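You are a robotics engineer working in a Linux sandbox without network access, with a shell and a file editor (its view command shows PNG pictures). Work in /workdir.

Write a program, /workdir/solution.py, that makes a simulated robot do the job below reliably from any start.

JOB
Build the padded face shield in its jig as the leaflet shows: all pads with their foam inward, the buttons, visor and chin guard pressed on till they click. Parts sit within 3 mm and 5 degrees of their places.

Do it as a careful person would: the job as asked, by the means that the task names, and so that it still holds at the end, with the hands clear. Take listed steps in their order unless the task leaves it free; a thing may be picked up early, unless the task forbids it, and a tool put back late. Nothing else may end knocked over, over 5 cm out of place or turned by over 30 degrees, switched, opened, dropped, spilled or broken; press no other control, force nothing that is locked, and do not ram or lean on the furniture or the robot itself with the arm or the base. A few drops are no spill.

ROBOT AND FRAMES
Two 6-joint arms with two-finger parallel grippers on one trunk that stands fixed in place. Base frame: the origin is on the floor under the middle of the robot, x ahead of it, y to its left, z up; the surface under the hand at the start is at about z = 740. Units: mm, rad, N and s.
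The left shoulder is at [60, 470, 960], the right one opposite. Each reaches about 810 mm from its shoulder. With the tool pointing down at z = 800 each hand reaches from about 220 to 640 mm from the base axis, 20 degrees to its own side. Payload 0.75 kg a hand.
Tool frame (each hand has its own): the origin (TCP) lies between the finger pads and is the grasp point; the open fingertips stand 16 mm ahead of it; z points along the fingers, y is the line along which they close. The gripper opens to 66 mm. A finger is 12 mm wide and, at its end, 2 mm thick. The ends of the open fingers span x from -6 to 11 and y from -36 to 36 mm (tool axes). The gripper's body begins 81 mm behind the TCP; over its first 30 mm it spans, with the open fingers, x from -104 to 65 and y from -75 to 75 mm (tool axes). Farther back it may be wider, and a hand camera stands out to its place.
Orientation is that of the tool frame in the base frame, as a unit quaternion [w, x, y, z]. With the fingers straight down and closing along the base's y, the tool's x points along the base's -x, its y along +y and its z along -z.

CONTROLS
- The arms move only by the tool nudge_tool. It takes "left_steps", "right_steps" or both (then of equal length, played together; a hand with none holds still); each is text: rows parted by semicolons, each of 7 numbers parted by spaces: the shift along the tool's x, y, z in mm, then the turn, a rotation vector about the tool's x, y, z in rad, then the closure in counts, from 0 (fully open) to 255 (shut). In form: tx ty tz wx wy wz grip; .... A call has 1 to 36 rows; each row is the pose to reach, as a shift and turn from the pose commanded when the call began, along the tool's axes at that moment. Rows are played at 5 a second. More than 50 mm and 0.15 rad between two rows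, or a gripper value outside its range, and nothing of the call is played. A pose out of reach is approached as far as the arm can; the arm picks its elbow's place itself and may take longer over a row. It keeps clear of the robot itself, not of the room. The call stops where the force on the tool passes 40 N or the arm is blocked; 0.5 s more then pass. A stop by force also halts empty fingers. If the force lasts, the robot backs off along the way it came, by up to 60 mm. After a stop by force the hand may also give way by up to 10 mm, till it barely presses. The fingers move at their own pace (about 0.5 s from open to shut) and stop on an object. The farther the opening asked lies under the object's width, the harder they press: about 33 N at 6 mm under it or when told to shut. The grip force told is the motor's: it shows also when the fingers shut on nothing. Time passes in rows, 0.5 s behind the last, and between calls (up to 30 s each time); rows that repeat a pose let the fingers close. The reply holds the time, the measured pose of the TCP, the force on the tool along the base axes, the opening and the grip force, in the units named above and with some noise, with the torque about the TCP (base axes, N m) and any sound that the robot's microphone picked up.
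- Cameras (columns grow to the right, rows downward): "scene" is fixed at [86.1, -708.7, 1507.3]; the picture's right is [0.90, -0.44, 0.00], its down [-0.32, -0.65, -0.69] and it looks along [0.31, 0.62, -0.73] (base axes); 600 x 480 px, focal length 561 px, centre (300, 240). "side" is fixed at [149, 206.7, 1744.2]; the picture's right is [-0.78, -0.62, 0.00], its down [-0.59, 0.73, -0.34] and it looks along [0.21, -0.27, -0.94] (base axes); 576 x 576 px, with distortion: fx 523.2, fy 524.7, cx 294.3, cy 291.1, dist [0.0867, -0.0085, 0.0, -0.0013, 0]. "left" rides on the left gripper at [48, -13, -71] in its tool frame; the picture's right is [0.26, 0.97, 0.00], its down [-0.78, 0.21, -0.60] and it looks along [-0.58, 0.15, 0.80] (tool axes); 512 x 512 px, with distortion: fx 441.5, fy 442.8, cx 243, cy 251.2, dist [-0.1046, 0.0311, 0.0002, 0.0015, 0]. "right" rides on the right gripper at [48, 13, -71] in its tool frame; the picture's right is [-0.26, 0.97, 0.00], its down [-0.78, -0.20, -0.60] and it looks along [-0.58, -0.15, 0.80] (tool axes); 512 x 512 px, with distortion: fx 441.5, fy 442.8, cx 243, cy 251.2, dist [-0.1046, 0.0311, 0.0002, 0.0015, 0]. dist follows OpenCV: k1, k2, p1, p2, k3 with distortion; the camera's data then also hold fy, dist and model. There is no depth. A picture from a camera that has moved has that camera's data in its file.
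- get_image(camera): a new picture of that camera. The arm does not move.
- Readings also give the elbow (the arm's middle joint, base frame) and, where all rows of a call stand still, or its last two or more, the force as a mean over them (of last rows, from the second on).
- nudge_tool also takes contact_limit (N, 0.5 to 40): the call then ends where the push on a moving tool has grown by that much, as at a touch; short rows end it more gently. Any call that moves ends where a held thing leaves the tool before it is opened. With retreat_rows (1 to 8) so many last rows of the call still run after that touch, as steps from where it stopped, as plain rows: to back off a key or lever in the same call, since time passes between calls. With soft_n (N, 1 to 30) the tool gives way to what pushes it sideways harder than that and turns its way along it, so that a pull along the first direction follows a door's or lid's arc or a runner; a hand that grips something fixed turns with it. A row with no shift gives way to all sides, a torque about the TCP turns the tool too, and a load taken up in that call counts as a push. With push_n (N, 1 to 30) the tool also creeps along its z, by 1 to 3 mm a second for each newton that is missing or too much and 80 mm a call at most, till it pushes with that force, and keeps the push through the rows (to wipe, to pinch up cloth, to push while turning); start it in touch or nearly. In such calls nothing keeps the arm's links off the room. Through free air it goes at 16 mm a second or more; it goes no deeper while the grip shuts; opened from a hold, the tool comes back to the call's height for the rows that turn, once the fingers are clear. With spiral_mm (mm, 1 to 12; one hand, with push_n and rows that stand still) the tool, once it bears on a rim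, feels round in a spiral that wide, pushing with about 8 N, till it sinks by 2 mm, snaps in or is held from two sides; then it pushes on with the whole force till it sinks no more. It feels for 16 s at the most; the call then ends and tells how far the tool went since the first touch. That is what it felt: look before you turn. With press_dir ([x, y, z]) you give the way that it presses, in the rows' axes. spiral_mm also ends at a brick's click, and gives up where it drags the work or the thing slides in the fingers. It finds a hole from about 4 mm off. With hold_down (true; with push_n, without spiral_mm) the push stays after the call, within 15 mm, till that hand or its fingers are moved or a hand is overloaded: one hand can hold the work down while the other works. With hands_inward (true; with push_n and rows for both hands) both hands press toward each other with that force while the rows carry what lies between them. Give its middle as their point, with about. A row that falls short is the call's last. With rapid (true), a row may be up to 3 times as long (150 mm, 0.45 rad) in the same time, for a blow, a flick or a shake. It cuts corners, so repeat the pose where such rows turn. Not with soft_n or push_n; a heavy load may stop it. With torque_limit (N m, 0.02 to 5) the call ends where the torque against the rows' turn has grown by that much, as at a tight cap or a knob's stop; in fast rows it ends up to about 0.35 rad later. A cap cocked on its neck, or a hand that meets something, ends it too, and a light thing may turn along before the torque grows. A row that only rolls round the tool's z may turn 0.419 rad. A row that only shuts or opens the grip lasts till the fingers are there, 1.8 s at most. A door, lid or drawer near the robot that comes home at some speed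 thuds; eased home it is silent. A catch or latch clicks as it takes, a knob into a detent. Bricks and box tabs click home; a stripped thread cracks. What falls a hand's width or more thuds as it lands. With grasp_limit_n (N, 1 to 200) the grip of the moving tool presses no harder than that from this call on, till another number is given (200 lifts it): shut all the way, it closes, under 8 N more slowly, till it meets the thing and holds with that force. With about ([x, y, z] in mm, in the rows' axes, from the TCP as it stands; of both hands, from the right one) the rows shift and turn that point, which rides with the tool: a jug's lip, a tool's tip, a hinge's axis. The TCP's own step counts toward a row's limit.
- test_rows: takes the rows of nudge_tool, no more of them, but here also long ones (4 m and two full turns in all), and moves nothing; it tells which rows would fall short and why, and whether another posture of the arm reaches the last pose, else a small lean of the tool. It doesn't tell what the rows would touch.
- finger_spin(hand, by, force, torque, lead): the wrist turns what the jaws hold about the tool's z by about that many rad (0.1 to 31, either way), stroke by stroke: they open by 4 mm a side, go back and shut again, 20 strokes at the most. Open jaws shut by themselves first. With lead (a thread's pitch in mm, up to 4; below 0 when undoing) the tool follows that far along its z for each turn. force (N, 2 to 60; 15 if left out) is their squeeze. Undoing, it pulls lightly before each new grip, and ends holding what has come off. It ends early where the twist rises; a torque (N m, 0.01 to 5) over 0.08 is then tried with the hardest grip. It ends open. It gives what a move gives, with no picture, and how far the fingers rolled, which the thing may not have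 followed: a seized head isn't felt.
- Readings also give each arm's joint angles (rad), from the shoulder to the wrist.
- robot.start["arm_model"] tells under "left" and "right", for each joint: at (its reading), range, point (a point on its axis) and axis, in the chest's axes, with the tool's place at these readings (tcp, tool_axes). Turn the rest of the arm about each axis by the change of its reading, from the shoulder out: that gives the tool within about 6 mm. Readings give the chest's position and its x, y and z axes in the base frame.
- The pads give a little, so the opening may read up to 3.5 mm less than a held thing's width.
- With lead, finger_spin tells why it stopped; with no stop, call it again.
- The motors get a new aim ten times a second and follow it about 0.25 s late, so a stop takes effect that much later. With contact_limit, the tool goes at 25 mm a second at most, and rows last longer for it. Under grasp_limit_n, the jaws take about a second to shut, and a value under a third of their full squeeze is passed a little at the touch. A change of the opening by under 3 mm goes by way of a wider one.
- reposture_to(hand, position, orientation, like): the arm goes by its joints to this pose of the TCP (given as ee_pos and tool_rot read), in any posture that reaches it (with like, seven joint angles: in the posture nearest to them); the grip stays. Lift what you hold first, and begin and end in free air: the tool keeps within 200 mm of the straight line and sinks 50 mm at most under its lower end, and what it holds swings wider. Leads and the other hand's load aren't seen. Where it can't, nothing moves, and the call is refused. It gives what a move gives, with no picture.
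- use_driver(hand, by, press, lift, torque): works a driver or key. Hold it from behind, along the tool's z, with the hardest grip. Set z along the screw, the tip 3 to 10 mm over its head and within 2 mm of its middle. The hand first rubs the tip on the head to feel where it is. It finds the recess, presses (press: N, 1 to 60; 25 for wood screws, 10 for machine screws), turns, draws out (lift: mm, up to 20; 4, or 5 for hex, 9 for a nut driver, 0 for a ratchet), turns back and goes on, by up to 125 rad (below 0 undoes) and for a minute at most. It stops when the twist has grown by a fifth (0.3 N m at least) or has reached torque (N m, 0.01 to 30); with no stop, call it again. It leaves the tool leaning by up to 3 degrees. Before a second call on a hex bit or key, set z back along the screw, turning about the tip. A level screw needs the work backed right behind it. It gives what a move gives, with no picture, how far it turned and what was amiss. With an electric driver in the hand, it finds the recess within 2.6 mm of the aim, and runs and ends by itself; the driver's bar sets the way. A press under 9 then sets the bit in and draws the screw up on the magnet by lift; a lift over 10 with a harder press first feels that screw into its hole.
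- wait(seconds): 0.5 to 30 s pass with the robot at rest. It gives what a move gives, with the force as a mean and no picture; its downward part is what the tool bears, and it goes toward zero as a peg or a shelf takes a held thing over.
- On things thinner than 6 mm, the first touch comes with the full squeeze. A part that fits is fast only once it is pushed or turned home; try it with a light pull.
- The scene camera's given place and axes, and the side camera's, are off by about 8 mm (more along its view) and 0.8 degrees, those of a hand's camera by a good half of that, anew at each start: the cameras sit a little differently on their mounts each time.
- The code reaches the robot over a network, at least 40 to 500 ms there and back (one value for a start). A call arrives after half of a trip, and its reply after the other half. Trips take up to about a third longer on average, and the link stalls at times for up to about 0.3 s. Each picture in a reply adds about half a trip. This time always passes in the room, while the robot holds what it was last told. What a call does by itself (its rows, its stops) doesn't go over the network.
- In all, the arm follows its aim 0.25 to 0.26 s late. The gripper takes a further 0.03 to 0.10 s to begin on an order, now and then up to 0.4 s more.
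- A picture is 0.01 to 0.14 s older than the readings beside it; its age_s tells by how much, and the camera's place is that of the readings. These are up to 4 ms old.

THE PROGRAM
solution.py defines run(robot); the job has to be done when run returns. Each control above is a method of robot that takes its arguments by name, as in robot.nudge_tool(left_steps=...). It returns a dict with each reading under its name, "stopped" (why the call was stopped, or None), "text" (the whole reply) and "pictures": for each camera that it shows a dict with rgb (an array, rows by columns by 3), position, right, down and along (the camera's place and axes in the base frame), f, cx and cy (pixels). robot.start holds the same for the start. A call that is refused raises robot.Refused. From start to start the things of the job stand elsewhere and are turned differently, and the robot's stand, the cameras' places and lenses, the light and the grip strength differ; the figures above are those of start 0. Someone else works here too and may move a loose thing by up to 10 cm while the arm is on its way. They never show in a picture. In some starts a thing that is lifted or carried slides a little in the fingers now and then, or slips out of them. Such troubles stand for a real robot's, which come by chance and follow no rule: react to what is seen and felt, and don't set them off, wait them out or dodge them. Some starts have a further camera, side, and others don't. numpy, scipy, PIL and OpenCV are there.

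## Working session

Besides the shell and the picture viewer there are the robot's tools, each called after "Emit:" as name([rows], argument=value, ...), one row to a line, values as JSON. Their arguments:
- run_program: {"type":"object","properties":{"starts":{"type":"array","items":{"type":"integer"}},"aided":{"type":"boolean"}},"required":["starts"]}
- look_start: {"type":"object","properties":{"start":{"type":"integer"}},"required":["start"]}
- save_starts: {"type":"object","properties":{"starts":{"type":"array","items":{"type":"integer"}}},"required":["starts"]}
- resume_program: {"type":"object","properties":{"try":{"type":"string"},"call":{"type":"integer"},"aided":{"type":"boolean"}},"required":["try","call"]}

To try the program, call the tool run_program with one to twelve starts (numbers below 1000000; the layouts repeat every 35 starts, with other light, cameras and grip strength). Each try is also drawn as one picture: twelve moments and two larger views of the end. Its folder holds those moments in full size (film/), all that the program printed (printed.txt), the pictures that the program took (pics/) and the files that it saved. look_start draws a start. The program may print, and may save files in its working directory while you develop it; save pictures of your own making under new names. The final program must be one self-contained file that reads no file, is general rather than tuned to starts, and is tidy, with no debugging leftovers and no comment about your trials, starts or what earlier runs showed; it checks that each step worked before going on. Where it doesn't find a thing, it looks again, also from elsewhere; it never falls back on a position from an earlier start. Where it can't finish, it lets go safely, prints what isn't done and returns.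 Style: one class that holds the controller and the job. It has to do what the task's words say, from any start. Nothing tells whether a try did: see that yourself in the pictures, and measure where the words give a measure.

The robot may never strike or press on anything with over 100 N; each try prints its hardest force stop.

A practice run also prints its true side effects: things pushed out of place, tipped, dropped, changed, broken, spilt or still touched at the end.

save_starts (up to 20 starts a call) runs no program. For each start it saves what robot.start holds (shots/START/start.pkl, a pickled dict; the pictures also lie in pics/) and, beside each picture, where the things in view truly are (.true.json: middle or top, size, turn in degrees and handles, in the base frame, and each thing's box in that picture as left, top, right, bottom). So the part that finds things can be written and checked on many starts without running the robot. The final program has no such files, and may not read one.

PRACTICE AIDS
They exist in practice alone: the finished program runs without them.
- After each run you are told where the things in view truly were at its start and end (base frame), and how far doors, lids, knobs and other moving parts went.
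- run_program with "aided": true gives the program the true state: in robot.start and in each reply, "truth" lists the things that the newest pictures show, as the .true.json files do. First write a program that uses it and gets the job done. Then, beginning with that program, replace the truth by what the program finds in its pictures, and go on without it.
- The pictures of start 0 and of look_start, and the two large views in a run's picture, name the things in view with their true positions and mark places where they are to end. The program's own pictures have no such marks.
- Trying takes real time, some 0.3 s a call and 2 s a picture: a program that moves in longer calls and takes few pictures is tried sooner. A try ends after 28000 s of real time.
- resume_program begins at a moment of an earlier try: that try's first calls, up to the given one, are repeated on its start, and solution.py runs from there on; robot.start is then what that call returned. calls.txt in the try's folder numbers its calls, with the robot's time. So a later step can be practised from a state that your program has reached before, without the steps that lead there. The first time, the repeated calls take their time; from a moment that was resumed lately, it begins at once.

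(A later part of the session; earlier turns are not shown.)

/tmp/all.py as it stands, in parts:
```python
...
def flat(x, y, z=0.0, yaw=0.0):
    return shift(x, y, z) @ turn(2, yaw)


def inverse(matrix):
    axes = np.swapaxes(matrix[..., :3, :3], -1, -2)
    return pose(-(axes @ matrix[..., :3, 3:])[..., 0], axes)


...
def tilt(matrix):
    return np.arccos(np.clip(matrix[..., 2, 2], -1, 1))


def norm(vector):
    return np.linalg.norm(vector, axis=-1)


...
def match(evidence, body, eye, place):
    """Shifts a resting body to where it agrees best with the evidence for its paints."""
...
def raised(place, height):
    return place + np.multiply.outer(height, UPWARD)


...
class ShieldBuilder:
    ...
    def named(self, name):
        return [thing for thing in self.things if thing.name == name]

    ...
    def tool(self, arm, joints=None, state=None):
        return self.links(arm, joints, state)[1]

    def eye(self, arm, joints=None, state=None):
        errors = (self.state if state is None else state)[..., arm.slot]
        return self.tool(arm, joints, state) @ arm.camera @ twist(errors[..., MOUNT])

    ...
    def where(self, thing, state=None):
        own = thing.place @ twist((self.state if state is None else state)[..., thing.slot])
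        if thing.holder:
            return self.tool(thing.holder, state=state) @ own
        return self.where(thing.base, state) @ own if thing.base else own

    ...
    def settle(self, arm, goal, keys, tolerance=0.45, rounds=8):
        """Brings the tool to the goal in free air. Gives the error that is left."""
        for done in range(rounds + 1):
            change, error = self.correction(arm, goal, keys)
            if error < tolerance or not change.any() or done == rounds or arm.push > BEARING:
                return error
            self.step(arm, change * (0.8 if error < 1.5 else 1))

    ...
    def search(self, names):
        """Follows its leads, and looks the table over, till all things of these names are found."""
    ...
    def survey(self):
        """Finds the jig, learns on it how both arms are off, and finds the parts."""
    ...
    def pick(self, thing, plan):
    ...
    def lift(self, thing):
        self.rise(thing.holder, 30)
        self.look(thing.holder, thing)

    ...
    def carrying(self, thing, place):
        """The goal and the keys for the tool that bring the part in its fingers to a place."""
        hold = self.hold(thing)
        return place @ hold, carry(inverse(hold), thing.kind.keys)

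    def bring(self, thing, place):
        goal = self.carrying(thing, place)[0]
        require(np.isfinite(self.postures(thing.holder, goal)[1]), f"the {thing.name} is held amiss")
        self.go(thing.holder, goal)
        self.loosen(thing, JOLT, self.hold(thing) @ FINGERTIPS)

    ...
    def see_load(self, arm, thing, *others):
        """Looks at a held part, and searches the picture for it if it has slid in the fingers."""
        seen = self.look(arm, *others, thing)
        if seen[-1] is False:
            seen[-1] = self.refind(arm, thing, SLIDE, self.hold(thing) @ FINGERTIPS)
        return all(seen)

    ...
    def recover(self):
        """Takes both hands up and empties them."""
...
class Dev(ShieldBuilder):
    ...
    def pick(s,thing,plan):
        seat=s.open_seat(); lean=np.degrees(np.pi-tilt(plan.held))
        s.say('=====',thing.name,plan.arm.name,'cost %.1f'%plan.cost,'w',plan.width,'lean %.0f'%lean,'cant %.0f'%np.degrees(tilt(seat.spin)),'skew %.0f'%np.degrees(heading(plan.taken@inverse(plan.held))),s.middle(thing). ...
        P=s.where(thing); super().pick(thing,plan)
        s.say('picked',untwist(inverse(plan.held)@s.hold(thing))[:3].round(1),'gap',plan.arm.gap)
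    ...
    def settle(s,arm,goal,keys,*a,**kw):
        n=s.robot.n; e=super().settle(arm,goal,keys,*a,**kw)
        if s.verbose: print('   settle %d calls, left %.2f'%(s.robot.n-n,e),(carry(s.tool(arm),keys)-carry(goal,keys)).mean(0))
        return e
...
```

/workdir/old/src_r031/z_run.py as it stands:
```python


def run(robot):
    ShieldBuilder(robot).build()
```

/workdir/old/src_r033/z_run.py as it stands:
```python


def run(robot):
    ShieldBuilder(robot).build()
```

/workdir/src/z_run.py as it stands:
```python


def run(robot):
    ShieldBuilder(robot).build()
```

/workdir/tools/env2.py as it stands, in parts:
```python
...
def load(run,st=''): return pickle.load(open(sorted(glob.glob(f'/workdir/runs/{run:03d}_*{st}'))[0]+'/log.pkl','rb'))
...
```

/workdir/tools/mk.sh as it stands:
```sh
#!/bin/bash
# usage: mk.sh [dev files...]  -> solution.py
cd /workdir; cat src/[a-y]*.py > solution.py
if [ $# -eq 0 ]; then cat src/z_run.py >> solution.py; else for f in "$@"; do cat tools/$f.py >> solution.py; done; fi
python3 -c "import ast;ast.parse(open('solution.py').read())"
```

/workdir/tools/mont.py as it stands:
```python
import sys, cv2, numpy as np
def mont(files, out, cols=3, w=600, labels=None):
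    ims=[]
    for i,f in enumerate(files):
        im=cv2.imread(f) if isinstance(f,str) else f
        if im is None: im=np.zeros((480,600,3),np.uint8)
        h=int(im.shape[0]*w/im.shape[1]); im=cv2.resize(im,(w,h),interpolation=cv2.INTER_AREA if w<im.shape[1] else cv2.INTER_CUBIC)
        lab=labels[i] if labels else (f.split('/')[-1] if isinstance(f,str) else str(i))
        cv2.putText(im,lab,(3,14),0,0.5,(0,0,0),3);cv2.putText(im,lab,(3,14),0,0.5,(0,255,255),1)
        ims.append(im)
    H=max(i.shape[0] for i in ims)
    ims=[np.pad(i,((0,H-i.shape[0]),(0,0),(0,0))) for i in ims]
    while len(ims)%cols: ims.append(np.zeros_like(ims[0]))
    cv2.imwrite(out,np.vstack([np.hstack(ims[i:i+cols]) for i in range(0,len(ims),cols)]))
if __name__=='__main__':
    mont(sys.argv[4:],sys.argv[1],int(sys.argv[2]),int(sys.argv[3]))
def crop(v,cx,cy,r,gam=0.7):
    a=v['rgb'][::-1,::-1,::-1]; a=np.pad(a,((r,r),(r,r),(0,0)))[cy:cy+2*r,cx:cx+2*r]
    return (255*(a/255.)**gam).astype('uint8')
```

```bash
cd /workdir && python3 - <<'E'
exec(open('/workdir/tools/env2.py').read())
L=load(33,'start102')['log']
for n in (251,253):
    print(L[n-1][2]['text'][-700:])
E
grep -n -v '^     [a-z ]* \(ok\|BAD\)' runs/033_start102/trace.txt | awk -F'#' '{print}' | grep -n -A45 '#211' | cut -c1-190 | tail -42
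```

```text
t_joint angles: [0.752, 0.908, 0.0, 0.967, -0.003, 1.155, -0.929]
left_elbow: [259.0, 283.0, 1098.1]
right_ee_pos: [363.9, 75.1, 950.3]
right_tool_rot: [0.275, 0.071, 0.952, 0.117]
right_contact_force: [2.3, 8.1, -4.8]
right_torque: [0.01, -0.11, -0.01]
right_finger_gap: 65.5
right_grip_force: 0.1
right_joint angles: [1.203, 0.738, 0.0, 0.925, -0.51, 1.115, 1.494]
right_elbow: [147.9, -241.1, 1142.0]
right hand out of reach, approached as far as the arm can: row 3 (row 3: the arm would meet the other arm; short by 16.0 mm and 0.0 rad)
right joints allow a turn about the tool's z of: [0.0, -1.92]
chest position: [0.1, 0.0, 960.0]
chest axes: [[1.0, 0.0, 0.0], [0.0, 1.0, 0.0], [0.0, 0.0, 1.0]]
_joint angles: [0.752, 0.883, 0.0, 0.942, -0.003, 1.21, -0.929]
left_elbow: [257.0, 285.9, 1104.1]
right_ee_pos: [364.2, 75.9, 968.1]
right_tool_rot: [0.279, 0.073, 0.949, 0.129]
right_contact_force: [2.8, 6.9, -4.4]
right_torque: [0.05, -0.11, 0.04]
right_finger_gap: 65.5
right_grip_force: 0.0
right_joint angles: [1.203, 0.717, 0.0, 0.909, -0.506, 1.126, 1.487]
right_elbow: [147.2, -244.1, 1147.1]
right hand out of reach, approached as far as the arm can: row 2 (row 2: the arm would meet the other arm; short by 13.0 mm and 0.017 rad)
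right joints allow a turn about the tool's z of: [0.0, -1.92]
chest position: [0.1, 0.0, 960.0]
chest axes: [[1.0, 0.0, 0.0], [0.0, 1.0, 0.0], [0.0, 0.0, 1.0]]
209-425:   settle 1 calls, left 0.61 [-0.21  0.44 -0.34]
210-426:   settle 1 calls, left 0.73 [0.54 0.29 1.04]
211-427: pic o058_l #219 (327.5 278.5 761.8 | 0.9 7.1 yaw -141.3) gap 40.0
212-429:   #220 picked [-0.3  0.  -0.9] gap 17.4
213-430:      push 0   #221 (198.6 167.0 20.7 | -0.9 0.1 yaw 128.5) doubt 1.05 sdz 0.9 F [ 1.4  0.4 -6.7] gap 17.4
214-431: pic o059_l #222 (327.8 276.6 792.6 | 0.5 7.2 yaw -141.2) gap 17.4
215-433:      lineup   #222 (197.7 166.6 21.4 | -0.6 0.6 yaw 128.6) doubt 0.80 sdz 0.7 F [ 1.4  0.4 -6.7] gap 17.4
216-434: pic o060_l #225 (486.5 81.9 797.5 | 0.0 6.5 yaw 90.2) gap 17.4
217-441: pic o061_r #228 (355.5 81.1 861.0 | 18.5 29.1 yaw 167.2) gap 65.5
218-445:      hover    #228 (1.6 0.9 23.2 | -0.0 -0.7 yaw -0.0) doubt 0.25 sdz 0.2 F [0.4 0.  1.6] gap 17.4
219-446:      push 0   #229 (1.3 0.8 10.1 | 0.3 -0.7 yaw 0.0) doubt 0.34 sdz 0.3 F [-12.   10.6   2.3] gap 17.4
220-447:      push 0   #230 (-0.1 0.2 12.3 | 0.2 -0.6 yaw -0.0) doubt 0.37 sdz 0.4 F [-10.    8.   -2.6] gap 17.4
221-448:   settle 2 calls, left 0.44 [-0.23 -0.12 -1.13]
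222-449: pic o062_l #231 (487.3 81.0 783.9 | -0.2 6.3 yaw 90.3) gap 17.4
223-454: pic o063_r #232 (356.1 80.5 859.9 | 18.5 28.9 yaw 167.1) gap 65.5
224-458:      push 0   #233 (-0.2 0.6 13.2 | 0.2 -0.5 yaw -0.1) doubt 0.20 sdz 0.2 F [-10.    8.8  -1. ] gap 17.4
225-459:      push 0   #234 (-0.3 0.6 13.3 | 0.1 -0.4 yaw 0.0) doubt 0.22 sdz 0.2 F [ 1.4 -1.8 -1.8] gap 17.4
226-460:      push 0   #235 (-1.0 0.6 13.1 | -0.1 -0.7 yaw -0.1) doubt 0.26 sdz 0.3 F [ 7.  -7.5 -0.2] gap 17.4
227-461:      push 0   #236 (-1.6 0.6 12.9 | -0.1 -0.5 yaw -0.1) doubt 0.27 sdz 0.3 F [ 0.8 -1.2 -1.8] gap 17.4
228-462:      push 0   #237 (-1.3 0.8 13.3 | -0.5 -1.1 yaw -0.3) doubt 0.32 sdz 0.3 F [ 2.3 -2.5 -1.8] gap 17.4
229-463:   settle 5 calls, left 1.72 [-0.88 -1.37  1.39]
230-464:      gate     #237 (-1.3 0.8 13.3 | -0.5 -1.1 yaw -0.3) doubt 0.32 sdz 0.3 F [ 2.3 -2.5 -1.8] gap 17.4
231-465:      push 0   #238 (0.8 0.6 9.0 | 0.1 -0.3 yaw 0.1) doubt 0.39 sdz 0.4 F [ 9.8 -9.9 -1.3] gap 17.4
232-466:      push 0   #239 (1.0 0.8 4.0 | -0.2 0.0 yaw 0.2) doubt 0.45 sdz 0.5 F [ 11.5 -11.   -1.6] gap 17.4
233-467:      gate     #239 (1.0 0.8 4.0 | -0.2 0.0 yaw 0.2) doubt 0.45 sdz 0.5 F [ 11.5 -11.   -1.6] gap 17.4
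234-468:      gate     #239 (1.0 0.8 4.0 | -0.2 0.0 yaw 0.2) doubt 0.45 sdz 0.5 F [ 11.5 -11.   -1.6] gap 17.4
235-469:      push 0   #240 (0.6 0.6 3.0 | -0.7 0.3 yaw 0.1) doubt 0.48 sdz 0.5 F [11.4 -9.4  3.7] gap 17.4
236-470:      push 3   #241 (0.5 0.5 2.9 | -0.2 -0.1 yaw 0.1) doubt 0.53 sdz 0.5 F [-14.9  13.3  10.2] gap 17.4
237-471:      push 3   #242 (0.5 0.7 3.0 | -0.3 -0.5 yaw -0.0) doubt 0.53 sdz 0.5 F [ 12.4 -13.3   4.6] gap 17.4
238-472:      push 3   #243 (0.3 0.6 3.0 | -0.4 -0.1 yaw 0.2) doubt 0.55 sdz 0.6 F [ 0.6 -0.2  3.5] gap 17.4
239-473:      push 3   #244 (2.8 2.0 0.1 | -0.3 -0.2 yaw 0.1) doubt 0.57 sdz 0.6 F [ 15.3 -15.3  -1.3] gap 17.4
240-474:      push 3   #245 (0.7 0.5 0.3 | -0.8 0.3 yaw -0.0) doubt 0.58 sdz 0.6 F [ 4.3 -4.6  0. ] gap 17.4
241-475:      pressed  #245 (0.7 0.5 0.3 | -0.8 0.3 yaw -0.0) doubt 0.58 sdz 0.6 F [ 4.3 -4.6  0. ] gap 17.4
242-476:      push 1   #246 (0.7 0.6 0.3 | -0.8 0.3 yaw -0.0) doubt 0.58 sdz 0.6 F [ 8.7 -8.7 -1.7] gap 17.4
243-477: pic o064_l #249 (488.1 82.6 808.7 | 1.0 7.0 yaw 90.3) gap 27.3
244-484: pic o065_r #250 (356.5 79.6 856.7 | 18.2 28.8 yaw 167.4) gap 65.5
245-489:      end2     #250 (0.8 -0.3 0.7 | -2.5 -0.1 yaw 0.2) doubt 0.18 sdz 0.2
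246-490:Setback: the right arm was stopped: out of reach.
247-491:Setback: the right arm was stopped: out of reach.
248-492:Setback: the right arm was stopped: out of reach.
249-493: pic o066_l #262 (227.6 41.0 953.6 | -6.0 -34.9 yaw 43.4) gap 66.1
250-500:   #262 ===== wide pad left cost 3.1 w 18.0 lean 7 cant 0 skew -0 [250.  58.]
```

```bash
cd /workdir && grep -v '^     [a-z ]* \(ok\|BAD\)' runs/033_start103/trace.txt | grep -A150 '#541 ====' | grep -v settle | cut -c1-150 | head -120
```

```text
   #541 ===== temple pad left cost 2.7 w 18.0 lean 14 cant 0 skew 0 [515.  63.]
 pic o133_l #545 (511.6 58.7 799.7 | -0.0 -14.0 yaw 2.8) gap 40.0
 pic o134_l #552 (510.6 59.7 761.5 | 0.2 -14.1 yaw 3.3) gap 40.0
   #553 picked [ 1.3  0.  -1.5] gap 17.4
      push 0   #554 (-153.9 137.2 28.6 | 1.1 0.5 yaw 4.7) doubt 0.89 sdz 0.9 F [ 17.4 -17.2  -4.8] gap 17.4
 pic o135_l #555 (513.1 57.0 800.7 | 1.0 -15.0 yaw 4.0) gap 17.4
      lineup   #555 (-154.5 138.1 28.5 | -0.1 1.0 yaw 4.8) doubt 0.47 sdz 0.7 F [ 17.4 -17.2  -4.8] gap 17.4
 pic o136_l #557 (362.9 197.9 802.3 | 1.1 -13.9 yaw -0.8) gap 17.4
 pic o137_r #560 (361.9 58.9 943.1 | -33.3 -13.5 yaw -29.3) gap 66.0
      hover    #560 (-2.1 0.2 31.4 | -0.6 0.6 yaw 0.3) doubt 0.26 sdz 0.4 F [ 5.  -4.9 -4.2] gap 17.4
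      push 0   #561 (-0.9 -0.3 13.5 | -1.1 -0.0 yaw 0.2) doubt 0.41 sdz 0.5 F [-3.2  2.6  3.5] gap 17.4
      push 0   #562 (-0.7 -0.7 13.9 | -1.1 -0.2 yaw 0.5) doubt 0.43 sdz 0.5 F [-3.   2.6 -2.6] gap 17.4
      push 0   #563 (0.5 -0.5 13.7 | -1.2 -0.5 yaw 0.1) doubt 0.46 sdz 0.5 F [-3.2  3.  -3.1] gap 17.4
 pic o138_l #564 (361.5 198.1 785.5 | 0.6 -13.0 yaw -1.2) gap 17.4
 pic o139_r #565 (361.9 59.6 943.5 | -33.4 -13.6 yaw -29.4) gap 66.0
      push 0   #566 (-0.4 -0.2 14.3 | -0.6 -0.1 yaw 0.3) doubt 0.24 sdz 0.4 F [-3.5  2.3 -1.2] gap 17.4
      push 0   #567 (-0.4 1.0 12.1 | -0.4 -0.2 yaw 0.1) doubt 0.29 sdz 0.4 F [-4.9  5.2  2.3] gap 17.4
      push 0   #568 (-0.4 -0.5 12.2 | -0.9 -0.2 yaw 0.2) doubt 0.33 sdz 0.4 F [ 1.2 -0.2 -1.1] gap 17.4
      push 0   #569 (-0.5 -0.4 12.3 | -0.9 -0.2 yaw 0.2) doubt 0.33 sdz 0.4 F [ 0.2 -0.7 -1.4] gap 17.4
      push 0   #570 (-0.6 -0.3 12.4 | -0.9 -0.2 yaw 0.3) doubt 0.33 sdz 0.4 F [-2.3  2.8 -2.2] gap 17.4
      gate     #570 (-0.6 -0.3 12.4 | -0.9 -0.2 yaw 0.3) doubt 0.33 sdz 0.4 F [-2.3  2.8 -2.2] gap 17.4
      push 0   #571 (0.2 -0.1 9.1 | -0.8 -0.4 yaw 0.3) doubt 0.36 sdz 0.4 F [-7.2  6.3  2.4] gap 17.4
      push 0   #572 (0.6 0.2 6.0 | -0.8 -0.6 yaw 0.3) doubt 0.38 sdz 0.5 F [-3.1  2.2  4.6] gap 17.4
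      push 0   #573 (-0.7 -0.5 6.3 | -1.0 -0.3 yaw 0.2) doubt 0.40 sdz 0.5 F [ 0.4  1.3 -3. ] gap 17.4
      push 3   #574 (0.7 0.3 6.1 | -0.9 -0.7 yaw 0.1) doubt 0.43 sdz 0.5 F [-0.1  0.2 -1.8] gap 17.4
      gate     #574 (0.7 0.3 6.1 | -0.9 -0.7 yaw 0.1) doubt 0.43 sdz 0.5 F [-0.1  0.2 -1.8] gap 17.4
      push 0   #575 (0.0 -0.6 6.1 | -1.1 -0.6 yaw 0.2) doubt 0.45 sdz 0.5 F [-1.5  3.4 -1.2] gap 17.4
      push 3   #576 (-0.9 0.2 5.2 | -0.6 0.0 yaw 0.2) doubt 0.49 sdz 0.5 F [ 2.8 -3.3  1.8] gap 17.4
      gate     #576 (-0.9 0.2 5.2 | -0.6 0.0 yaw 0.2) doubt 0.49 sdz 0.5 F [ 2.8 -3.3  1.8] gap 17.4
      push 0   #577 (-0.4 -0.2 3.1 | -0.5 0.0 yaw 0.4) doubt 0.50 sdz 0.6 F [-5.5  5.5  9. ] gap 17.4
      push 0   #578 (-0.9 0.1 3.0 | -0.5 0.1 yaw 0.4) doubt 0.51 sdz 0.6 F [-7.   6.7 12.6] gap 17.4
      push 3   #579 (-1.4 0.9 2.9 | -0.4 0.1 yaw 0.1) doubt 0.52 sdz 0.6 F [-6.6  8.1 14.2] gap 17.4
      push 3   #580 (-0.8 0.8 3.2 | -0.3 -0.5 yaw 0.1) doubt 0.55 sdz 0.6 F [0.8 0.8 1.9] gap 17.4
      push 3   #581 (-1.5 1.1 3.0 | -0.3 -0.2 yaw 0.0) doubt 0.56 sdz 0.6 F [-6.7  5.  11.7] gap 17.4
      push 3   #582 (-1.6 1.2 3.1 | -0.3 -0.1 yaw 0.1) doubt 0.56 sdz 0.6 F [ 6.6 -5.1  2.9] gap 17.4
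      push 3   #583 (-2.3 0.9 3.0 | -0.3 -0.1 yaw -0.2) doubt 0.57 sdz 0.6 F [-7.8  5.2 12. ] gap 17.4
      push 3   #584 (2.7 0.4 3.1 | 0.1 0.1 yaw 0.1) doubt 0.60 sdz 0.6 F [ 7.4 -7.  -3.9] gap 17.4
      push 3   #585 (-6.4 1.5 3.0 | 0.3 0.2 yaw -0.3) doubt 0.63 sdz 0.7 F [-9.1  7.3  9.5] gap 17.4
      push 3   #586 (-2.7 -0.9 3.1 | -0.8 -0.6 yaw 0.5) doubt 0.65 sdz 0.7 F [ 3.2 -1.3 -1.6] gap 17.4
      pressed  #586 (-2.7 -0.9 3.1 | -0.8 -0.6 yaw 0.5) doubt 0.65 sdz 0.7 F [ 3.2 -1.3 -1.6] gap 17.4
      push 1   #587 (-2.1 -0.9 3.2 | -1.0 -0.8 yaw 0.4) doubt 0.65 sdz 0.7 F [-2.3  1.8 -2.6] gap 17.4
 pic o140_l #590 (365.4 197.1 812.4 | 0.4 -12.1 yaw -0.5) gap 27.3
 pic o141_r #591 (362.8 60.6 942.8 | -33.5 -13.7 yaw -29.4) gap 66.0
   #591 refind temple pad right False 
 pic o142_l #594 (345.4 207.5 822.6 | -24.2 -12.2 yaw -142.1) gap 27.3
 pic o143_l #596 (395.4 223.6 821.8 | 9.3 -44.8 yaw -93.3) gap 27.3
 pic o144_r #598 (364.9 95.2 872.9 | -33.1 -13.9 yaw -29.3) gap 66.0
   #598 refind temple pad right True (-2.3 0.8 1.5 | 8.1 10.5 yaw 2.5)
      end5     #598 (-8.2 0.5 2.7 | 4.4 13.6 yaw 1.2) doubt 2.20 sdz 1.5
Setback: the temple pad is not home.
 pic o145_l #605 (307.3 157.3 940.2 | 6.9 -43.4 yaw 84.2) gap 66.0
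   #605 ===== temple pad left cost 2.0 w 18.0 lean 21 cant 0 skew 0 [370. 200.]
 pic o146_l #607 (370.0 197.1 816.4 | 4.0 7.1 yaw -0.4) gap 40.0
 pic o147_l #614 (369.4 196.7 776.6 | -3.9 9.1 yaw 0.5) gap 40.0
 pic o148_l #617 (368.4 197.2 776.1 | -3.9 9.2 yaw 0.7) gap 40.0
   #618 picked [ 0.5  0.  -2.1] gap 17.4
      push 0   #619 (-8.0 -0.3 34.8 | -3.9 12.2 yaw -0.4) doubt 0.89 sdz 0.9 F [ 1.5 -0.8 -7.5] gap 17.4
 pic o149_l #620 (370.3 196.4 808.2 | -4.0 9.0 yaw 0.8) gap 17.4
      lineup   #620 (-9.3 1.3 35.4 | -2.8 12.3 yaw -0.3) doubt 0.42 sdz 0.4 F [ 1.5 -0.8 -7.5] gap 17.4
 pic o150_l #622 (368.0 198.7 800.7 | -1.3 21.2 yaw -0.1) gap 17.4
 pic o151_r #625 (366.5 51.5 828.8 | -10.3 41.5 yaw -69.9) gap 66.0
      hover    #625 (-3.3 0.7 27.8 | -0.4 0.6 yaw -0.5) doubt 0.23 sdz 0.2 F [-5.3  4.   2.5] gap 17.4
      push 0   #626 (-0.1 -0.4 12.3 | -0.9 -0.5 yaw -0.0) doubt 0.35 sdz 0.3 F [-5.1  4.1  3.6] gap 17.4
 pic o152_l #627 (365.8 198.5 785.0 | -1.7 22.5 yaw 0.4) gap 17.4
 pic o153_r #628 (365.3 51.0 828.5 | -10.3 41.4 yaw -70.2) gap 66.0
      push 0   #629 (-0.2 0.6 13.2 | -1.1 -0.5 yaw -0.1) doubt 0.20 sdz 0.2 F [-7.7  4.6  0. ] gap 17.4
      push 0   #630 (0.3 0.2 13.5 | -1.1 -0.6 yaw -0.3) doubt 0.21 sdz 0.2 F [-5.4  3.7 -0.7] gap 17.4
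      push 0   #631 (0.1 -0.1 14.0 | -1.3 -0.6 yaw -0.3) doubt 0.23 sdz 0.2 F [-4.1  2.2 -2. ] gap 17.4
      gate     #631 (0.1 -0.1 14.0 | -1.3 -0.6 yaw -0.3) doubt 0.23 sdz 0.2 F [-4.1  2.2 -2. ] gap 17.4
      push 0   #632 (-0.8 0.5 11.4 | -0.9 -0.1 yaw -0.3) doubt 0.30 sdz 0.3 F [ 6.9 -5.  -0.9] gap 17.4
      push 0   #633 (-1.1 0.5 9.1 | -0.7 0.4 yaw 0.0) doubt 0.35 sdz 0.3 F [ 5.9 -3.5 -0.6] gap 17.4
      push 0   #634 (-0.1 0.3 6.2 | -0.2 -0.3 yaw -0.1) doubt 0.40 sdz 0.4 F [-5.4  2.7  3.6] gap 17.4
      push 0   #635 (-0.1 -0.3 5.9 | -0.3 -0.3 yaw -0.1) doubt 0.40 sdz 0.4 F [-3.6  1.7 -2. ] gap 17.4
      gate     #635 (-0.1 -0.3 5.9 | -0.3 -0.3 yaw -0.1) doubt 0.40 sdz 0.4 F [-3.6  1.7 -2. ] gap 17.4
      gate     #635 (-0.1 -0.3 5.9 | -0.3 -0.3 yaw -0.1) doubt 0.40 sdz 0.4 F [-3.6  1.7 -2. ] gap 17.4
      push 0   #636 (-1.7 1.2 4.0 | 0.1 0.3 yaw 0.2) doubt 0.43 sdz 0.4 F [ 5.6 -4.8 -0.5] gap 17.4
      push 0   #637 (-1.2 1.4 2.8 | 0.2 0.3 yaw 0.3) doubt 0.44 sdz 0.4 F [-5.3  3.9  9.4] gap 17.4
      push 0   #638 (-1.1 1.5 2.8 | 0.3 0.2 yaw 0.3) doubt 0.45 sdz 0.4 F [-1.8  1.5  9.1] gap 17.4
      push 3   #639 (-1.2 1.3 2.6 | 0.2 0.3 yaw 0.2) doubt 0.45 sdz 0.4 F [-1.2  0.8 11.8] gap 17.4
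      push 3   #640 (-0.9 1.2 2.7 | 0.3 0.2 yaw 0.2) doubt 0.46 sdz 0.4 F [11.3 -7.4  3.6] gap 17.4
      push 3   #641 (-0.9 1.0 2.6 | 0.2 0.4 yaw -0.3) doubt 0.47 sdz 0.5 F [-1.8  1.2  4. ] gap 17.4
      push 3   #642 (0.1 0.9 2.9 | 0.4 0.0 yaw 0.1) doubt 0.48 sdz 0.5 F [ 4.7 -2.5  1.5] gap 17.4
      push 3   #643 (-1.3 0.6 2.4 | -0.1 0.8 yaw 0.2) doubt 0.50 sdz 0.5 F [-3.   1.7  6.9] gap 17.4
      push 3   #644 (-0.1 0.9 2.8 | 0.9 0.3 yaw 0.4) doubt 0.53 sdz 0.5 F [ 8.6 -5.   3.4] gap 17.4
      push 3   #645 (-4.3 1.7 2.6 | -0.2 0.2 yaw -0.1) doubt 0.58 sdz 0.6 F [-12.8   7.4   9.3] gap 17.4
      push 3   #646 (-4.4 1.7 2.6 | 0.1 0.2 yaw -0.1) doubt 0.58 sdz 0.6 F [12.3 -7.8  4.8] gap 17.4
      pressed  #646 (-4.4 1.7 2.6 | 0.1 0.2 yaw -0.1) doubt 0.58 sdz 0.6 F [12.3 -7.8  4.8] gap 17.4
      push 1   #647 (-4.3 1.7 2.7 | 0.0 0.2 yaw 0.0) doubt 0.58 sdz 0.6 F [ 0.9 -0.3  0.5] gap 17.4
 pic o154_l #650 (373.0 195.1 811.3 | -0.5 21.6 yaw -0.1) gap 27.3
 pic o155_r #651 (365.1 49.6 824.5 | -10.0 41.2 yaw -70.7) gap 66.0
   #651 refind temple pad right True (-4.3 2.7 3.0 | -0.2 12.9 yaw 1.0)
 pic o156_l #653 (395.0 233.0 863.8 | -13.9 -7.5 yaw 71.0) gap 27.3
 pic o157_l #655 (229.1 203.9 917.2 | 2.8 11.8 yaw 164.7) gap 27.3
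 pic o158_r #658 (367.8 155.3 857.8 | 11.9 -51.2 yaw 114.3) gap 66.0
      end5     #658 (-7.3 -0.8 2.4 | -4.5 14.9 yaw -0.3) doubt 0.17 sdz 0.2
Setback: the temple pad is not home.
 pic o159_l #663 (349.0 177.9 1060.4 | -11.9 -25.9 yaw -79.4) gap 66.0
   #663 ===== temple pad left cost 1.7 w 18.0 lean 7 cant 0 skew -0 [368. 201.]
 pic o160_l #665 (369.1 194.7 811.0 | 4.5 7.7 yaw -179.5) gap 40.0
 pic o161_l #672 (369.2 197.2 772.2 | 4.9 7.7 yaw -179.2) gap 40.0
   #673 picked [0.2 0.  1.3] gap 17.2
      push 0   #674 (-8.0 0.7 33.1 | -4.9 14.9 yaw 0.3) doubt 0.87 sdz 0.9 F [ 0.  -0.7 -6.8] gap 17.2
 pic o162_l #675 (370.9 195.3 802.0 | 4.8 7.5 yaw -179.0) gap 17.2
      lineup   #675 (-7.7 1.3 32.5 | -5.1 13.4 yaw 0.3) doubt 0.53 sdz 0.7 F [ 0.  -0.7 -6.8] gap 17.2
 pic o163_l #677 (368.4 196.8 798.1 | -0.4 -6.2 yaw 179.7) gap 17.2
 pic o164_r #680 (429.3 84.9 866.1 | -31.5 15.0 yaw -18.3) gap 66.0
      hover    #680 (-0.3 0.9 27.6 | -0.5 0.6 yaw -0.7) doubt 0.26 sdz 0.3 F [-2.3  1.5  3.8] gap 17.2
      push 0   #681 (-0.1 -1.8 14.2 | -0.1 -0.5 yaw 0.2) doubt 0.39 sdz 0.4 F [-8.2  6.4  5.6] gap 17.2
      push 0   #682 (-1.0 -1.1 14.5 | 0.0 -0.4 yaw 0.1) doubt 0.40 sdz 0.4 F [-5.6  3.6 -1.9] gap 17.2
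      push 0   #683 (-0.9 -0.6 14.7 | 0.0 -0.4 yaw -0.1) doubt 0.40 sdz 0.4 F [ 0.2  1.5 -2.4] gap 17.2
 pic o165_l #684 (368.3 198.9 784.2 | -0.7 -7.5 yaw -179.7) gap 17.2
 pic o166_r #685 (429.0 83.7 865.2 | -31.3 15.0 yaw -18.7) gap 66.0
      push 0   #686 (0.7 -0.2 13.2 | -0.7 -0.4 yaw 0.1) doubt 0.26 sdz 0.3 F [-7.5  4.5  4.6] gap 17.2
      push 0   #687 (0.1 -0.1 13.3 | -0.7 -0.3 yaw 0.1) doubt 0.27 sdz 0.3 F [ 0.5 -0.2 -1.5] gap 17.2
      gate     #687 (0.1 -0.1 13.3 | -0.7 -0.3 yaw 0.1) doubt 0.27 sdz 0.3 F [ 0.5 -0.2 -1.5] gap 17.2
      push 0   #688 (-1.9 1.6 12.1 | 0.1 0.5 yaw 0.1) doubt 0.35 sdz 0.4 F [ 7.  -4.7  4.7] gap 17.2
      push 0   #689 (-1.8 1.6 12.1 | 0.2 0.3 yaw -0.2) doubt 0.37 sdz 0.4 F [-6.2  4.8  8.1] gap 17.2
      push 3   #690 (-1.9 1.5 12.1 | -0.1 0.2 yaw -0.2) doubt 0.39 sdz 0.4 F [-6.3  5.  12.2] gap 17.2
      stuck    #690 (-1.9 1.5 12.1 | -0.1 0.2 yaw -0.2) doubt 0.39 sdz 0.4 F [-6.3  5.  12.2] gap 17.2
      push 0   #691 (-2.0 1.4 16.3 | -0.2 0.1 yaw -0.3) doubt 0.42 sdz 0.4 F [-0.5  0.7 -6.7] gap 17.2
```

```bash
cd /workdir && cat > /tmp/pr.py <<'E'
import re,glob,sys
for d in sorted(glob.glob('runs/03[13]_start*')):
    L=open(d+'/trace.txt').read().split('\n'); cur=None
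    for l in L:
        m=re.search(r'===== (\w+ ?\w*) (left|right)',l)
        if m: cur=m.group(1); seq=[]; hand=m.group(2)[0]
        m=re.match(r'\s+(push \d|gate|pressed|end\d|stuck)\s+#(\d+) \((\S+) (\S+) (\S+) \|',l)
        if m and cur and 'pad' in cur:
            tag=m.group(1); x,y,z=map(float,m.group(3,4,5))
            if tag.startswith('push') and z<5 and abs(x)<12: seq.append((x,z))
            if tag.startswith('end'):
                rest=[i for i,(a,b) in enumerate(seq) if 1.8<b<4]
                print(d[5:],cur[0],hand,'REST' if len(rest)>=3 else '    ',' '.join('%.1f/%.1f'%p for p in seq[:-1]),'-> %.1f/%.1f'%(x,z))
E
python3 /tmp/pr.py > /tmp/pr.txt; wc -l /tmp/pr.txt; grep -c REST /tmp/pr.txt; grep REST /tmp/pr.txt | cut -c1-170
```

```text
119 /tmp/pr.txt
26
031_start10 w l REST 0.5/2.3 -1.7/2.4 -0.3/2.3 2.3/2.2 -2.4/2.2 2.7/0.3 1.1/-0.8 -> 0.6/0.9
031_start10 w r REST 0.7/2.8 0.4/2.8 2.5/2.7 0.2/2.8 3.4/2.7 -1.4/-0.3 -1.4/-0.5 -> -0.4/-0.2
031_start11 t r REST -0.4/4.3 0.6/2.6 0.6/2.6 1.0/2.4 1.1/2.7 -1.0/2.9 2.3/2.4 -1.0/2.8 4.3/2.4 -3.1/1.6 -2.8/1.8 -> -1.2/-0.2
031_start15 w r REST -0.5/4.6 -0.7/4.1 -0.8/3.0 -0.9/3.0 2.8/1.6 -1.8/-0.2 -1.7/-0.1 -> -0.9/-0.3
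031_start20 w l REST 1.4/3.2 -1.2/2.9 -0.7/2.8 1.7/2.9 -1.3/2.7 5.2/2.9 -3.3/2.3 -2.4/-0.6 0.4/-0.6 -> 1.4/1.1
031_start20 w r REST 2.3/2.4 -0.2/2.3 -0.8/2.3 0.3/2.3 -0.3/-0.6 -0.3/-0.6 -> -0.5/-0.4
031_start23 t r REST 0.9/4.7 0.0/3.5 -0.2/3.0 -0.4/2.9 0.3/2.9 -0.7/3.2 5.3/3.4 0.6/1.9 5.3/0.1 3.0/-0.1 -> 0.5/-0.4
031_start33 w r REST -0.8/3.0 -2.0/2.9 -1.5/2.7 0.5/2.9 -2.2/2.9 5.1/-0.1 0.2/-0.2 -> -0.2/0.1
031_start33 t l REST -1.3/2.6 -1.5/2.4 -1.5/2.4 -1.1/2.5 -1.4/2.4 -0.1/2.6 -2.2/2.3 0.5/2.3 -5.7/2.2 -2.2/2.6 -> -5.8/2.2
031_start4 w r REST -3.0/3.0 0.2/3.0 0.3/3.1 0.7/0.9 -2.1/0.2 0.4/-0.4 -> -0.9/0.2
031_start5 t r REST -0.2/3.6 -0.7/2.4 -0.9/2.5 -0.4/2.8 1.9/2.2 -0.3/-0.3 -0.4/-0.4 -> 0.4/0.0
031_start7 w r REST -0.7/4.0 -1.0/2.7 -1.1/2.6 -1.1/2.6 0.0/2.7 -0.8/2.7 2.5/1.3 -2.5/-0.3 -1.8/-0.2 -> -1.8/-0.7
033_start102 w l REST 1.0/4.0 0.6/3.0 0.5/2.9 0.5/3.0 0.3/3.0 2.8/0.1 0.7/0.3 -> 0.8/0.7
033_start102 w l REST 0.4/4.6 -1.7/3.8 -1.6/2.8 -1.6/2.8 2.5/0.8 -0.1/-0.0 -0.2/-0.0 -> -0.6/-0.1
033_start102 w r REST 0.1/3.5 -1.6/3.0 -1.8/2.9 0.3/3.1 -0.9/0.0 -1.1/-0.1 -> -0.9/-0.6
033_start103 t l REST -0.4/3.1 -0.9/3.0 -1.4/2.9 -0.8/3.2 -1.5/3.0 -1.6/3.1 -2.3/3.0 2.7/3.1 -6.4/3.0 -2.7/3.1 -> -8.2/2.7
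033_start103 t l REST -1.7/4.0 -1.2/2.8 -1.1/2.8 -1.2/2.6 -0.9/2.7 -0.9/2.6 0.1/2.9 -1.3/2.4 -0.1/2.8 -4.3/2.6 -4.4/2.6 -> -7.3/2.4
033_start117 t r REST 2.6/4.5 1.3/4.0 1.0/3.9 1.1/4.1 0.5/4.0 2.0/4.0 0.2/3.5 1.3/1.1 0.5/2.5 -> 0.3/0.8
033_start119 w l REST -0.2/3.5 -2.2/3.1 -2.3/3.1 0.2/3.1 -0.5/3.5 3.9/2.8 -2.5/-0.2 -1.8/-0.2 -> -0.1/1.9
033_start119 w l REST 0.3/3.1 0.4/3.1 0.4/3.1 1.1/3.2 0.7/3.0 3.5/3.1 3.6/3.0 5.3/3.2 2.3/2.9 1.0/0.1 -> 0.7/0.6
033_start120 w r REST 0.1/4.5 -1.8/4.5 -1.4/2.8 -1.6/2.8 0.6/2.9 -0.9/0.1 0.1/-0.3 -> 0.3/0.0
033_start122 w r REST 1.7/4.0 1.3/3.9 1.0/3.8 2.6/3.7 -0.3/3.7 3.6/3.5 -1.6/0.7 -0.9/0.5 -> 0.5/0.4
033_start126 w r REST -0.4/2.6 2.0/2.6 0.8/2.5 -1.3/0.1 -1.9/-0.6 -0.7/-0.7 -> -0.7/-0.1
033_start126 t l REST -0.4/2.0 -0.4/2.0 0.5/2.1 0.3/2.1 -0.6/1.9 1.5/2.1 -1.1/2.5 1.5/1.7 -1.3/2.5 -0.9/2.1 -> -0.9/-0.8
033_start128 t r REST 0.2/4.1 -0.7/4.7 -0.2/2.7 -0.2/2.7 1.8/2.1 -2.0/2.3 2.0/1.2 1.0/0.5 -> -0.1/1.0
033_start134 w l REST -1.1/3.4 -1.5/3.2 -1.2/3.3 2.9/2.3 -0.8/0.6 -0.9/0.5 -> -0.4/0.1
```

```bash
cd /workdir && cat > /tmp/sl.py <<'E'
import re,glob,sys
import numpy as np
for d in sorted(glob.glob('runs/0[23]*_start*')):
    try: L=open(d+'/trace.txt').read().split('\n')
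    except Exception: continue
    held=False; prev=None
    for l in L:
        m=re.search(r'===== (\w+ ?\w*) (left|right)',l)
        if m: cur=m.group(1); held=False; head=l.strip()[:70]
        if ' picked ' in l: held=True
        if ' pressed ' in l or l.startswith('Setback'): held=False
        if 'lost' in l or 'thud' in l: print(d[5:],'!!',l[:200])
        if held:
            m=re.search(r'refind (\w+ ?\w*) (left|right) True \((\S+) (\S+) (\S+) \|',l)
            if m and np.linalg.norm(list(map(float,m.group(3,4,5))))>2.5: print(d[5:],head,'|',l.strip())
E
python3 /tmp/sl.py | cut -c1-220
```

```text
031_start20 #775 ===== chin guard right cost 1.5 w 7.7 lean 0 cant 0 skew 0 [ 528. | #790 refind chin guard right True (-0.4 -9.4 -1.0 | 1.1 0.0 yaw -5.4)
031_start4 #356 ===== wide pad right cost 11.2 w 18.0 lean 42 cant 0 skew 17 [ 55 | #395 refind wide pad left True (8.9 0.3 -1.8 | -0.1 -2.2 yaw -0.2)
033_start120 #577 ===== visor left cost 2.7 w 1.5 lean 28 cant 0 skew 0 [ 371. -100 | #597 refind visor right True (-1.7 1.3 3.3 | 0.1 0.5 yaw 0.7)
033_start131 #547 ===== visor right cost 2.8 w 1.5 lean 28 cant 0 skew -0 [ 463. -4 | #569 refind visor left True (-1.2 -1.2 3.9 | -0.4 0.2 yaw -0.8)
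```

```bash
cd /workdir && grep -h -o -E "nudge_tool [^N\[][^\[]*" runs/*/trace.txt runs/*/printed.txt 2>/dev/null | sed 's/[0-9.]\+/N/g' | sort | uniq -c | sort -rn | head -20; head -5 runs/033_start102/calls.txt; grep -h -i -E "left the|slip|thud|leav" runs/*/trace.txt runs/*/printed.txt runs/*/calls.txt 2>/dev/null | cut -c1-200 | head
```

```text
      2 nudge_tool stopped in row N (right hand): the force on the tool passed its limit at N N (the readings are from after the stop); the commanded pose is now the measured one 
      2 nudge_tool stopped in row N (right hand): the arm was blocked (arm near the robot's body); the commanded pose is now the measured one 
1 3.2 s reposture_to
2 6.1 s reposture_to
3 8.9 s nudge_tool
4 12.7 s nudge_tool
5 13.0 s get_image
   #266 nudge_tool None ['heard: thud']
```

```bash
cd /workdir && cat > tools/x12.py <<'E'
import sys,traceback
def run(robot):
    out=sys.stdout; sys.stdout=open('trace.txt','w',buffering=1)
    b=Dev(robot); b.survey()
    jig=b.where(b.named('jig')[0])
    seat=b.seats[0]; seat.on=b.named('jig')[0]; seat.spin=np.eye(4)
    best=None
    for thing in b.named('wide pad'):
        for k,(x,y,yaw) in enumerate([(122.5+30,60,0),(122.5+30,-60,0),(-122.5-30,60,np.pi),(-122.5-30,-60,np.pi),(0,140,np.pi/2),(0,-140,-np.pi/2)]):
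            place=jig@flat(x,y,0,yaw)
            p=b.plan(thing,b.where(thing),raised(place,1))
            if p.width<19 and abs(np.pi-tilt(p.held))<0.2 and (best is None or p.cost<best[0].cost): best=p,thing,place
    plan,thing,place=best
    plan.taken=raised(plan.taken,7); plan.held=raised(plan.held,7)
    b.pick(thing,plan); b.lift(thing); arm=plan.arm
    b.bring(thing,raised(place,35)); b.see_load(arm,thing)
    b.settle(arm,*b.carrying(thing,raised(place,1.5)))
    d=inverse(b.tool(arm))[:3,:3]@place[:3,0]*-1
    rows=';'.join('%f %f %f 0 0 0 255'%tuple(d*k*5) for k in range(1,13))
    r0=robot.nudge_tool(**{arm.name+'_steps':'0 0 0 0 0 0 255;0 0 0 0 0 0 255','grasp_limit_n':3})
    r=robot.nudge_tool(**{arm.name+'_steps':rows})
    robot.nudge_tool(**{arm.name+'_steps':'0 0 -30 0 0 0 255;0 0 -60 0 0 0 255'})
    sys.stdout.close(); sys.stdout=out
    print(r0[arm.name+'_finger_gap'],r[arm.name+'_finger_gap'],repr(r['stopped'])); print([l for l in r['text'].split('\n') if not l.startswith(('left_','right_','chest'))])
E
tools/mk.sh dev x12
```

```text
(no output)
```

Emit:
run_program(starts=[0], aided=true)

```text
start 0: the program crashed; ended at 82 s after 31 calls; force stops 0; side effects: none; picture: runs/034_start0/film.png
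truly, at the start (base frame, mm): shield frame middle [347.0, 224.0, 753.0], turned 171.0 degrees; back strap middle [558.0, 225.0, 747.0], turned 48.0 degrees; wide pad middle [600.0, -379.0, 749.0], turned -42.0 degrees; wide pad middle [440.0, -192.0, 749.0], turned -50.0 degrees; wide pad middle [526.0, -223.0, 749.0], turned 158.0 degrees; wide pad middle [310.0, -257.0, 749.0], turned 95.0 degrees; temple pad middle [581.0, -224.0, 749.0], turned 86.0 degrees; temple pad middle [270.0, -197.0, 749.0], turned -156.0 degrees; strap button middle [286.0, -359.0, 746.0], turned 140.0 degrees; strap button middle [291.0, -102.0, 746.0], turned -160.0 degrees; shield visor middle [431.0, -449.0, 820.0], turned 166.0 degrees; chin guard middle [377.0, -275.0, 747.0], turned 90.0 degrees
truly, at the end (base frame, mm): shield frame middle [347.0, 224.0, 753.0], turned 171.0 degrees; back strap middle [558.0, 225.0, 747.0], turned 48.0 degrees; wide pad middle [600.0, -379.0, 749.0], turned -42.0 degrees; wide pad middle [440.0, -192.0, 749.0], turned -50.0 degrees; wide pad middle [508.0, -279.0, 749.0], turned 153.0 degrees; wide pad middle [310.0, -257.0, 749.0], turned 95.0 degrees; temple pad middle [581.0, -224.0, 749.0], turned 86.0 degrees; temple pad middle [270.0, -197.0, 749.0], turned -156.0 degrees; strap button middle [286.0, -359.0, 746.0], turned 140.0 degrees; strap button middle [291.0, -102.0, 746.0], turned -160.0 degrees; shield visor middle [431.0, -449.0, 820.0], turned 166.0 degrees; chin guard middle [377.0, -275.0, 747.0], turned 90.0 degrees; leaflet middle [747.0, -94.0, 873.0], turned -95.0 degrees; clip packet middle [410.0, -580.0, 751.0], turned -95.0 degrees; pad packet middle [510.0, -640.0, 751.0], turned -95.0 degrees
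Traceback (most recent call last):
  File "solution.py", line 1914, in run
    b.pick(thing,plan); b.lift(thing); arm=plan.arm
    ~~~~~~^^^^^^^^^^^^
  File "solution.py", line 1846, in pick
    P=s.where(thing); super().pick(thing,plan)
                      ~~~~~~~~~~~~^^^^^^^^^^^^
  File "solution.py", line 1525, in pick
    require(self.look(arm, thing) != [False] or not self.has_gone(arm, thing),
    ~~~~~~~^^^^^^^^^^^^^^^^^^^^^^^^^^^^^^^^^^^^^^^^^^^^^^^^^^^^^^^^^^^^^^^^^^^
  File "solution.py", line 869, in require
    raise RuntimeError(trouble)
RuntimeError: the wide pad is not where it was
```

```bash
cd /workdir && python3 - <<'E'
s=open('tools/x12.py').read()
a=s.index("    best=None"); c=s.index("    b.bring(thing,raised(place,35))")
body=s[a:c]
new="    for attempt in range(3):\n      try:\n"+''.join('    '+l+'\n' for l in body.split('\n') if l)+"        break\n      except RuntimeError: b.recover(); b.search(['wide pad'])\n"
open('tools/x12.py','w').write(s[:a]+new+s[c:])
E
tools/mk.sh dev x12
```

```text
(no output)
```

Emit:
run_program(starts=[0], aided=true)

```text
start 0: the program ran to its end; ended at 109 s after 56 calls; force stops 0; side effects: none; picture: runs/035_start0/film.png
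truly, at the start (base frame, mm): shield frame middle [347.0, 224.0, 753.0], turned 171.0 degrees; back strap middle [558.0, 225.0, 747.0], turned 48.0 degrees; wide pad middle [600.0, -379.0, 749.0], turned -42.0 degrees; wide pad middle [440.0, -192.0, 749.0], turned -50.0 degrees; wide pad middle [526.0, -223.0, 749.0], turned 158.0 degrees; wide pad middle [310.0, -257.0, 749.0], turned 95.0 degrees; temple pad middle [581.0, -224.0, 749.0], turned 86.0 degrees; temple pad middle [270.0, -197.0, 749.0], turned -156.0 degrees; strap button middle [286.0, -359.0, 746.0], turned 140.0 degrees; strap button middle [291.0, -102.0, 746.0], turned -160.0 degrees; shield visor middle [431.0, -449.0, 820.0], turned 166.0 degrees; chin guard middle [377.0, -275.0, 747.0], turned 90.0 degrees
truly, at the end (base frame, mm): shield frame middle [347.0, 224.0, 753.0], turned 171.0 degrees; back strap middle [558.0, 225.0, 747.0], turned 48.0 degrees; wide pad middle [600.0, -379.0, 749.0], turned -42.0 degrees; wide pad middle [440.0, -192.0, 749.0], turned -50.0 degrees; wide pad middle [478.0, -150.0, 753.0], turned 107.0 degrees; wide pad middle [310.0, -257.0, 749.0], turned 95.0 degrees; temple pad middle [581.0, -224.0, 749.0], turned 86.0 degrees; temple pad middle [270.0, -197.0, 749.0], turned -156.0 degrees; strap button middle [286.0, -359.0, 746.0], turned 140.0 degrees; strap button middle [291.0, -102.0, 746.0], turned -160.0 degrees; shield visor middle [431.0, -449.0, 820.0], turned 166.0 degrees; chin guard middle [377.0, -275.0, 747.0], turned 90.0 degrees; leaflet middle [747.0, -94.0, 873.0], turned -95.0 degrees
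18.1 4.6 'stopped in row 12 (right hand): the held thing left the tool; the commanded pose is now the measured one'
['time_s: 107.8', "right joints allow a turn about the tool's z of: [0.698, -5.236]", 'stopped in row 12 (right hand): the held thing left the tool; the commanded pose is now the measured one']
```

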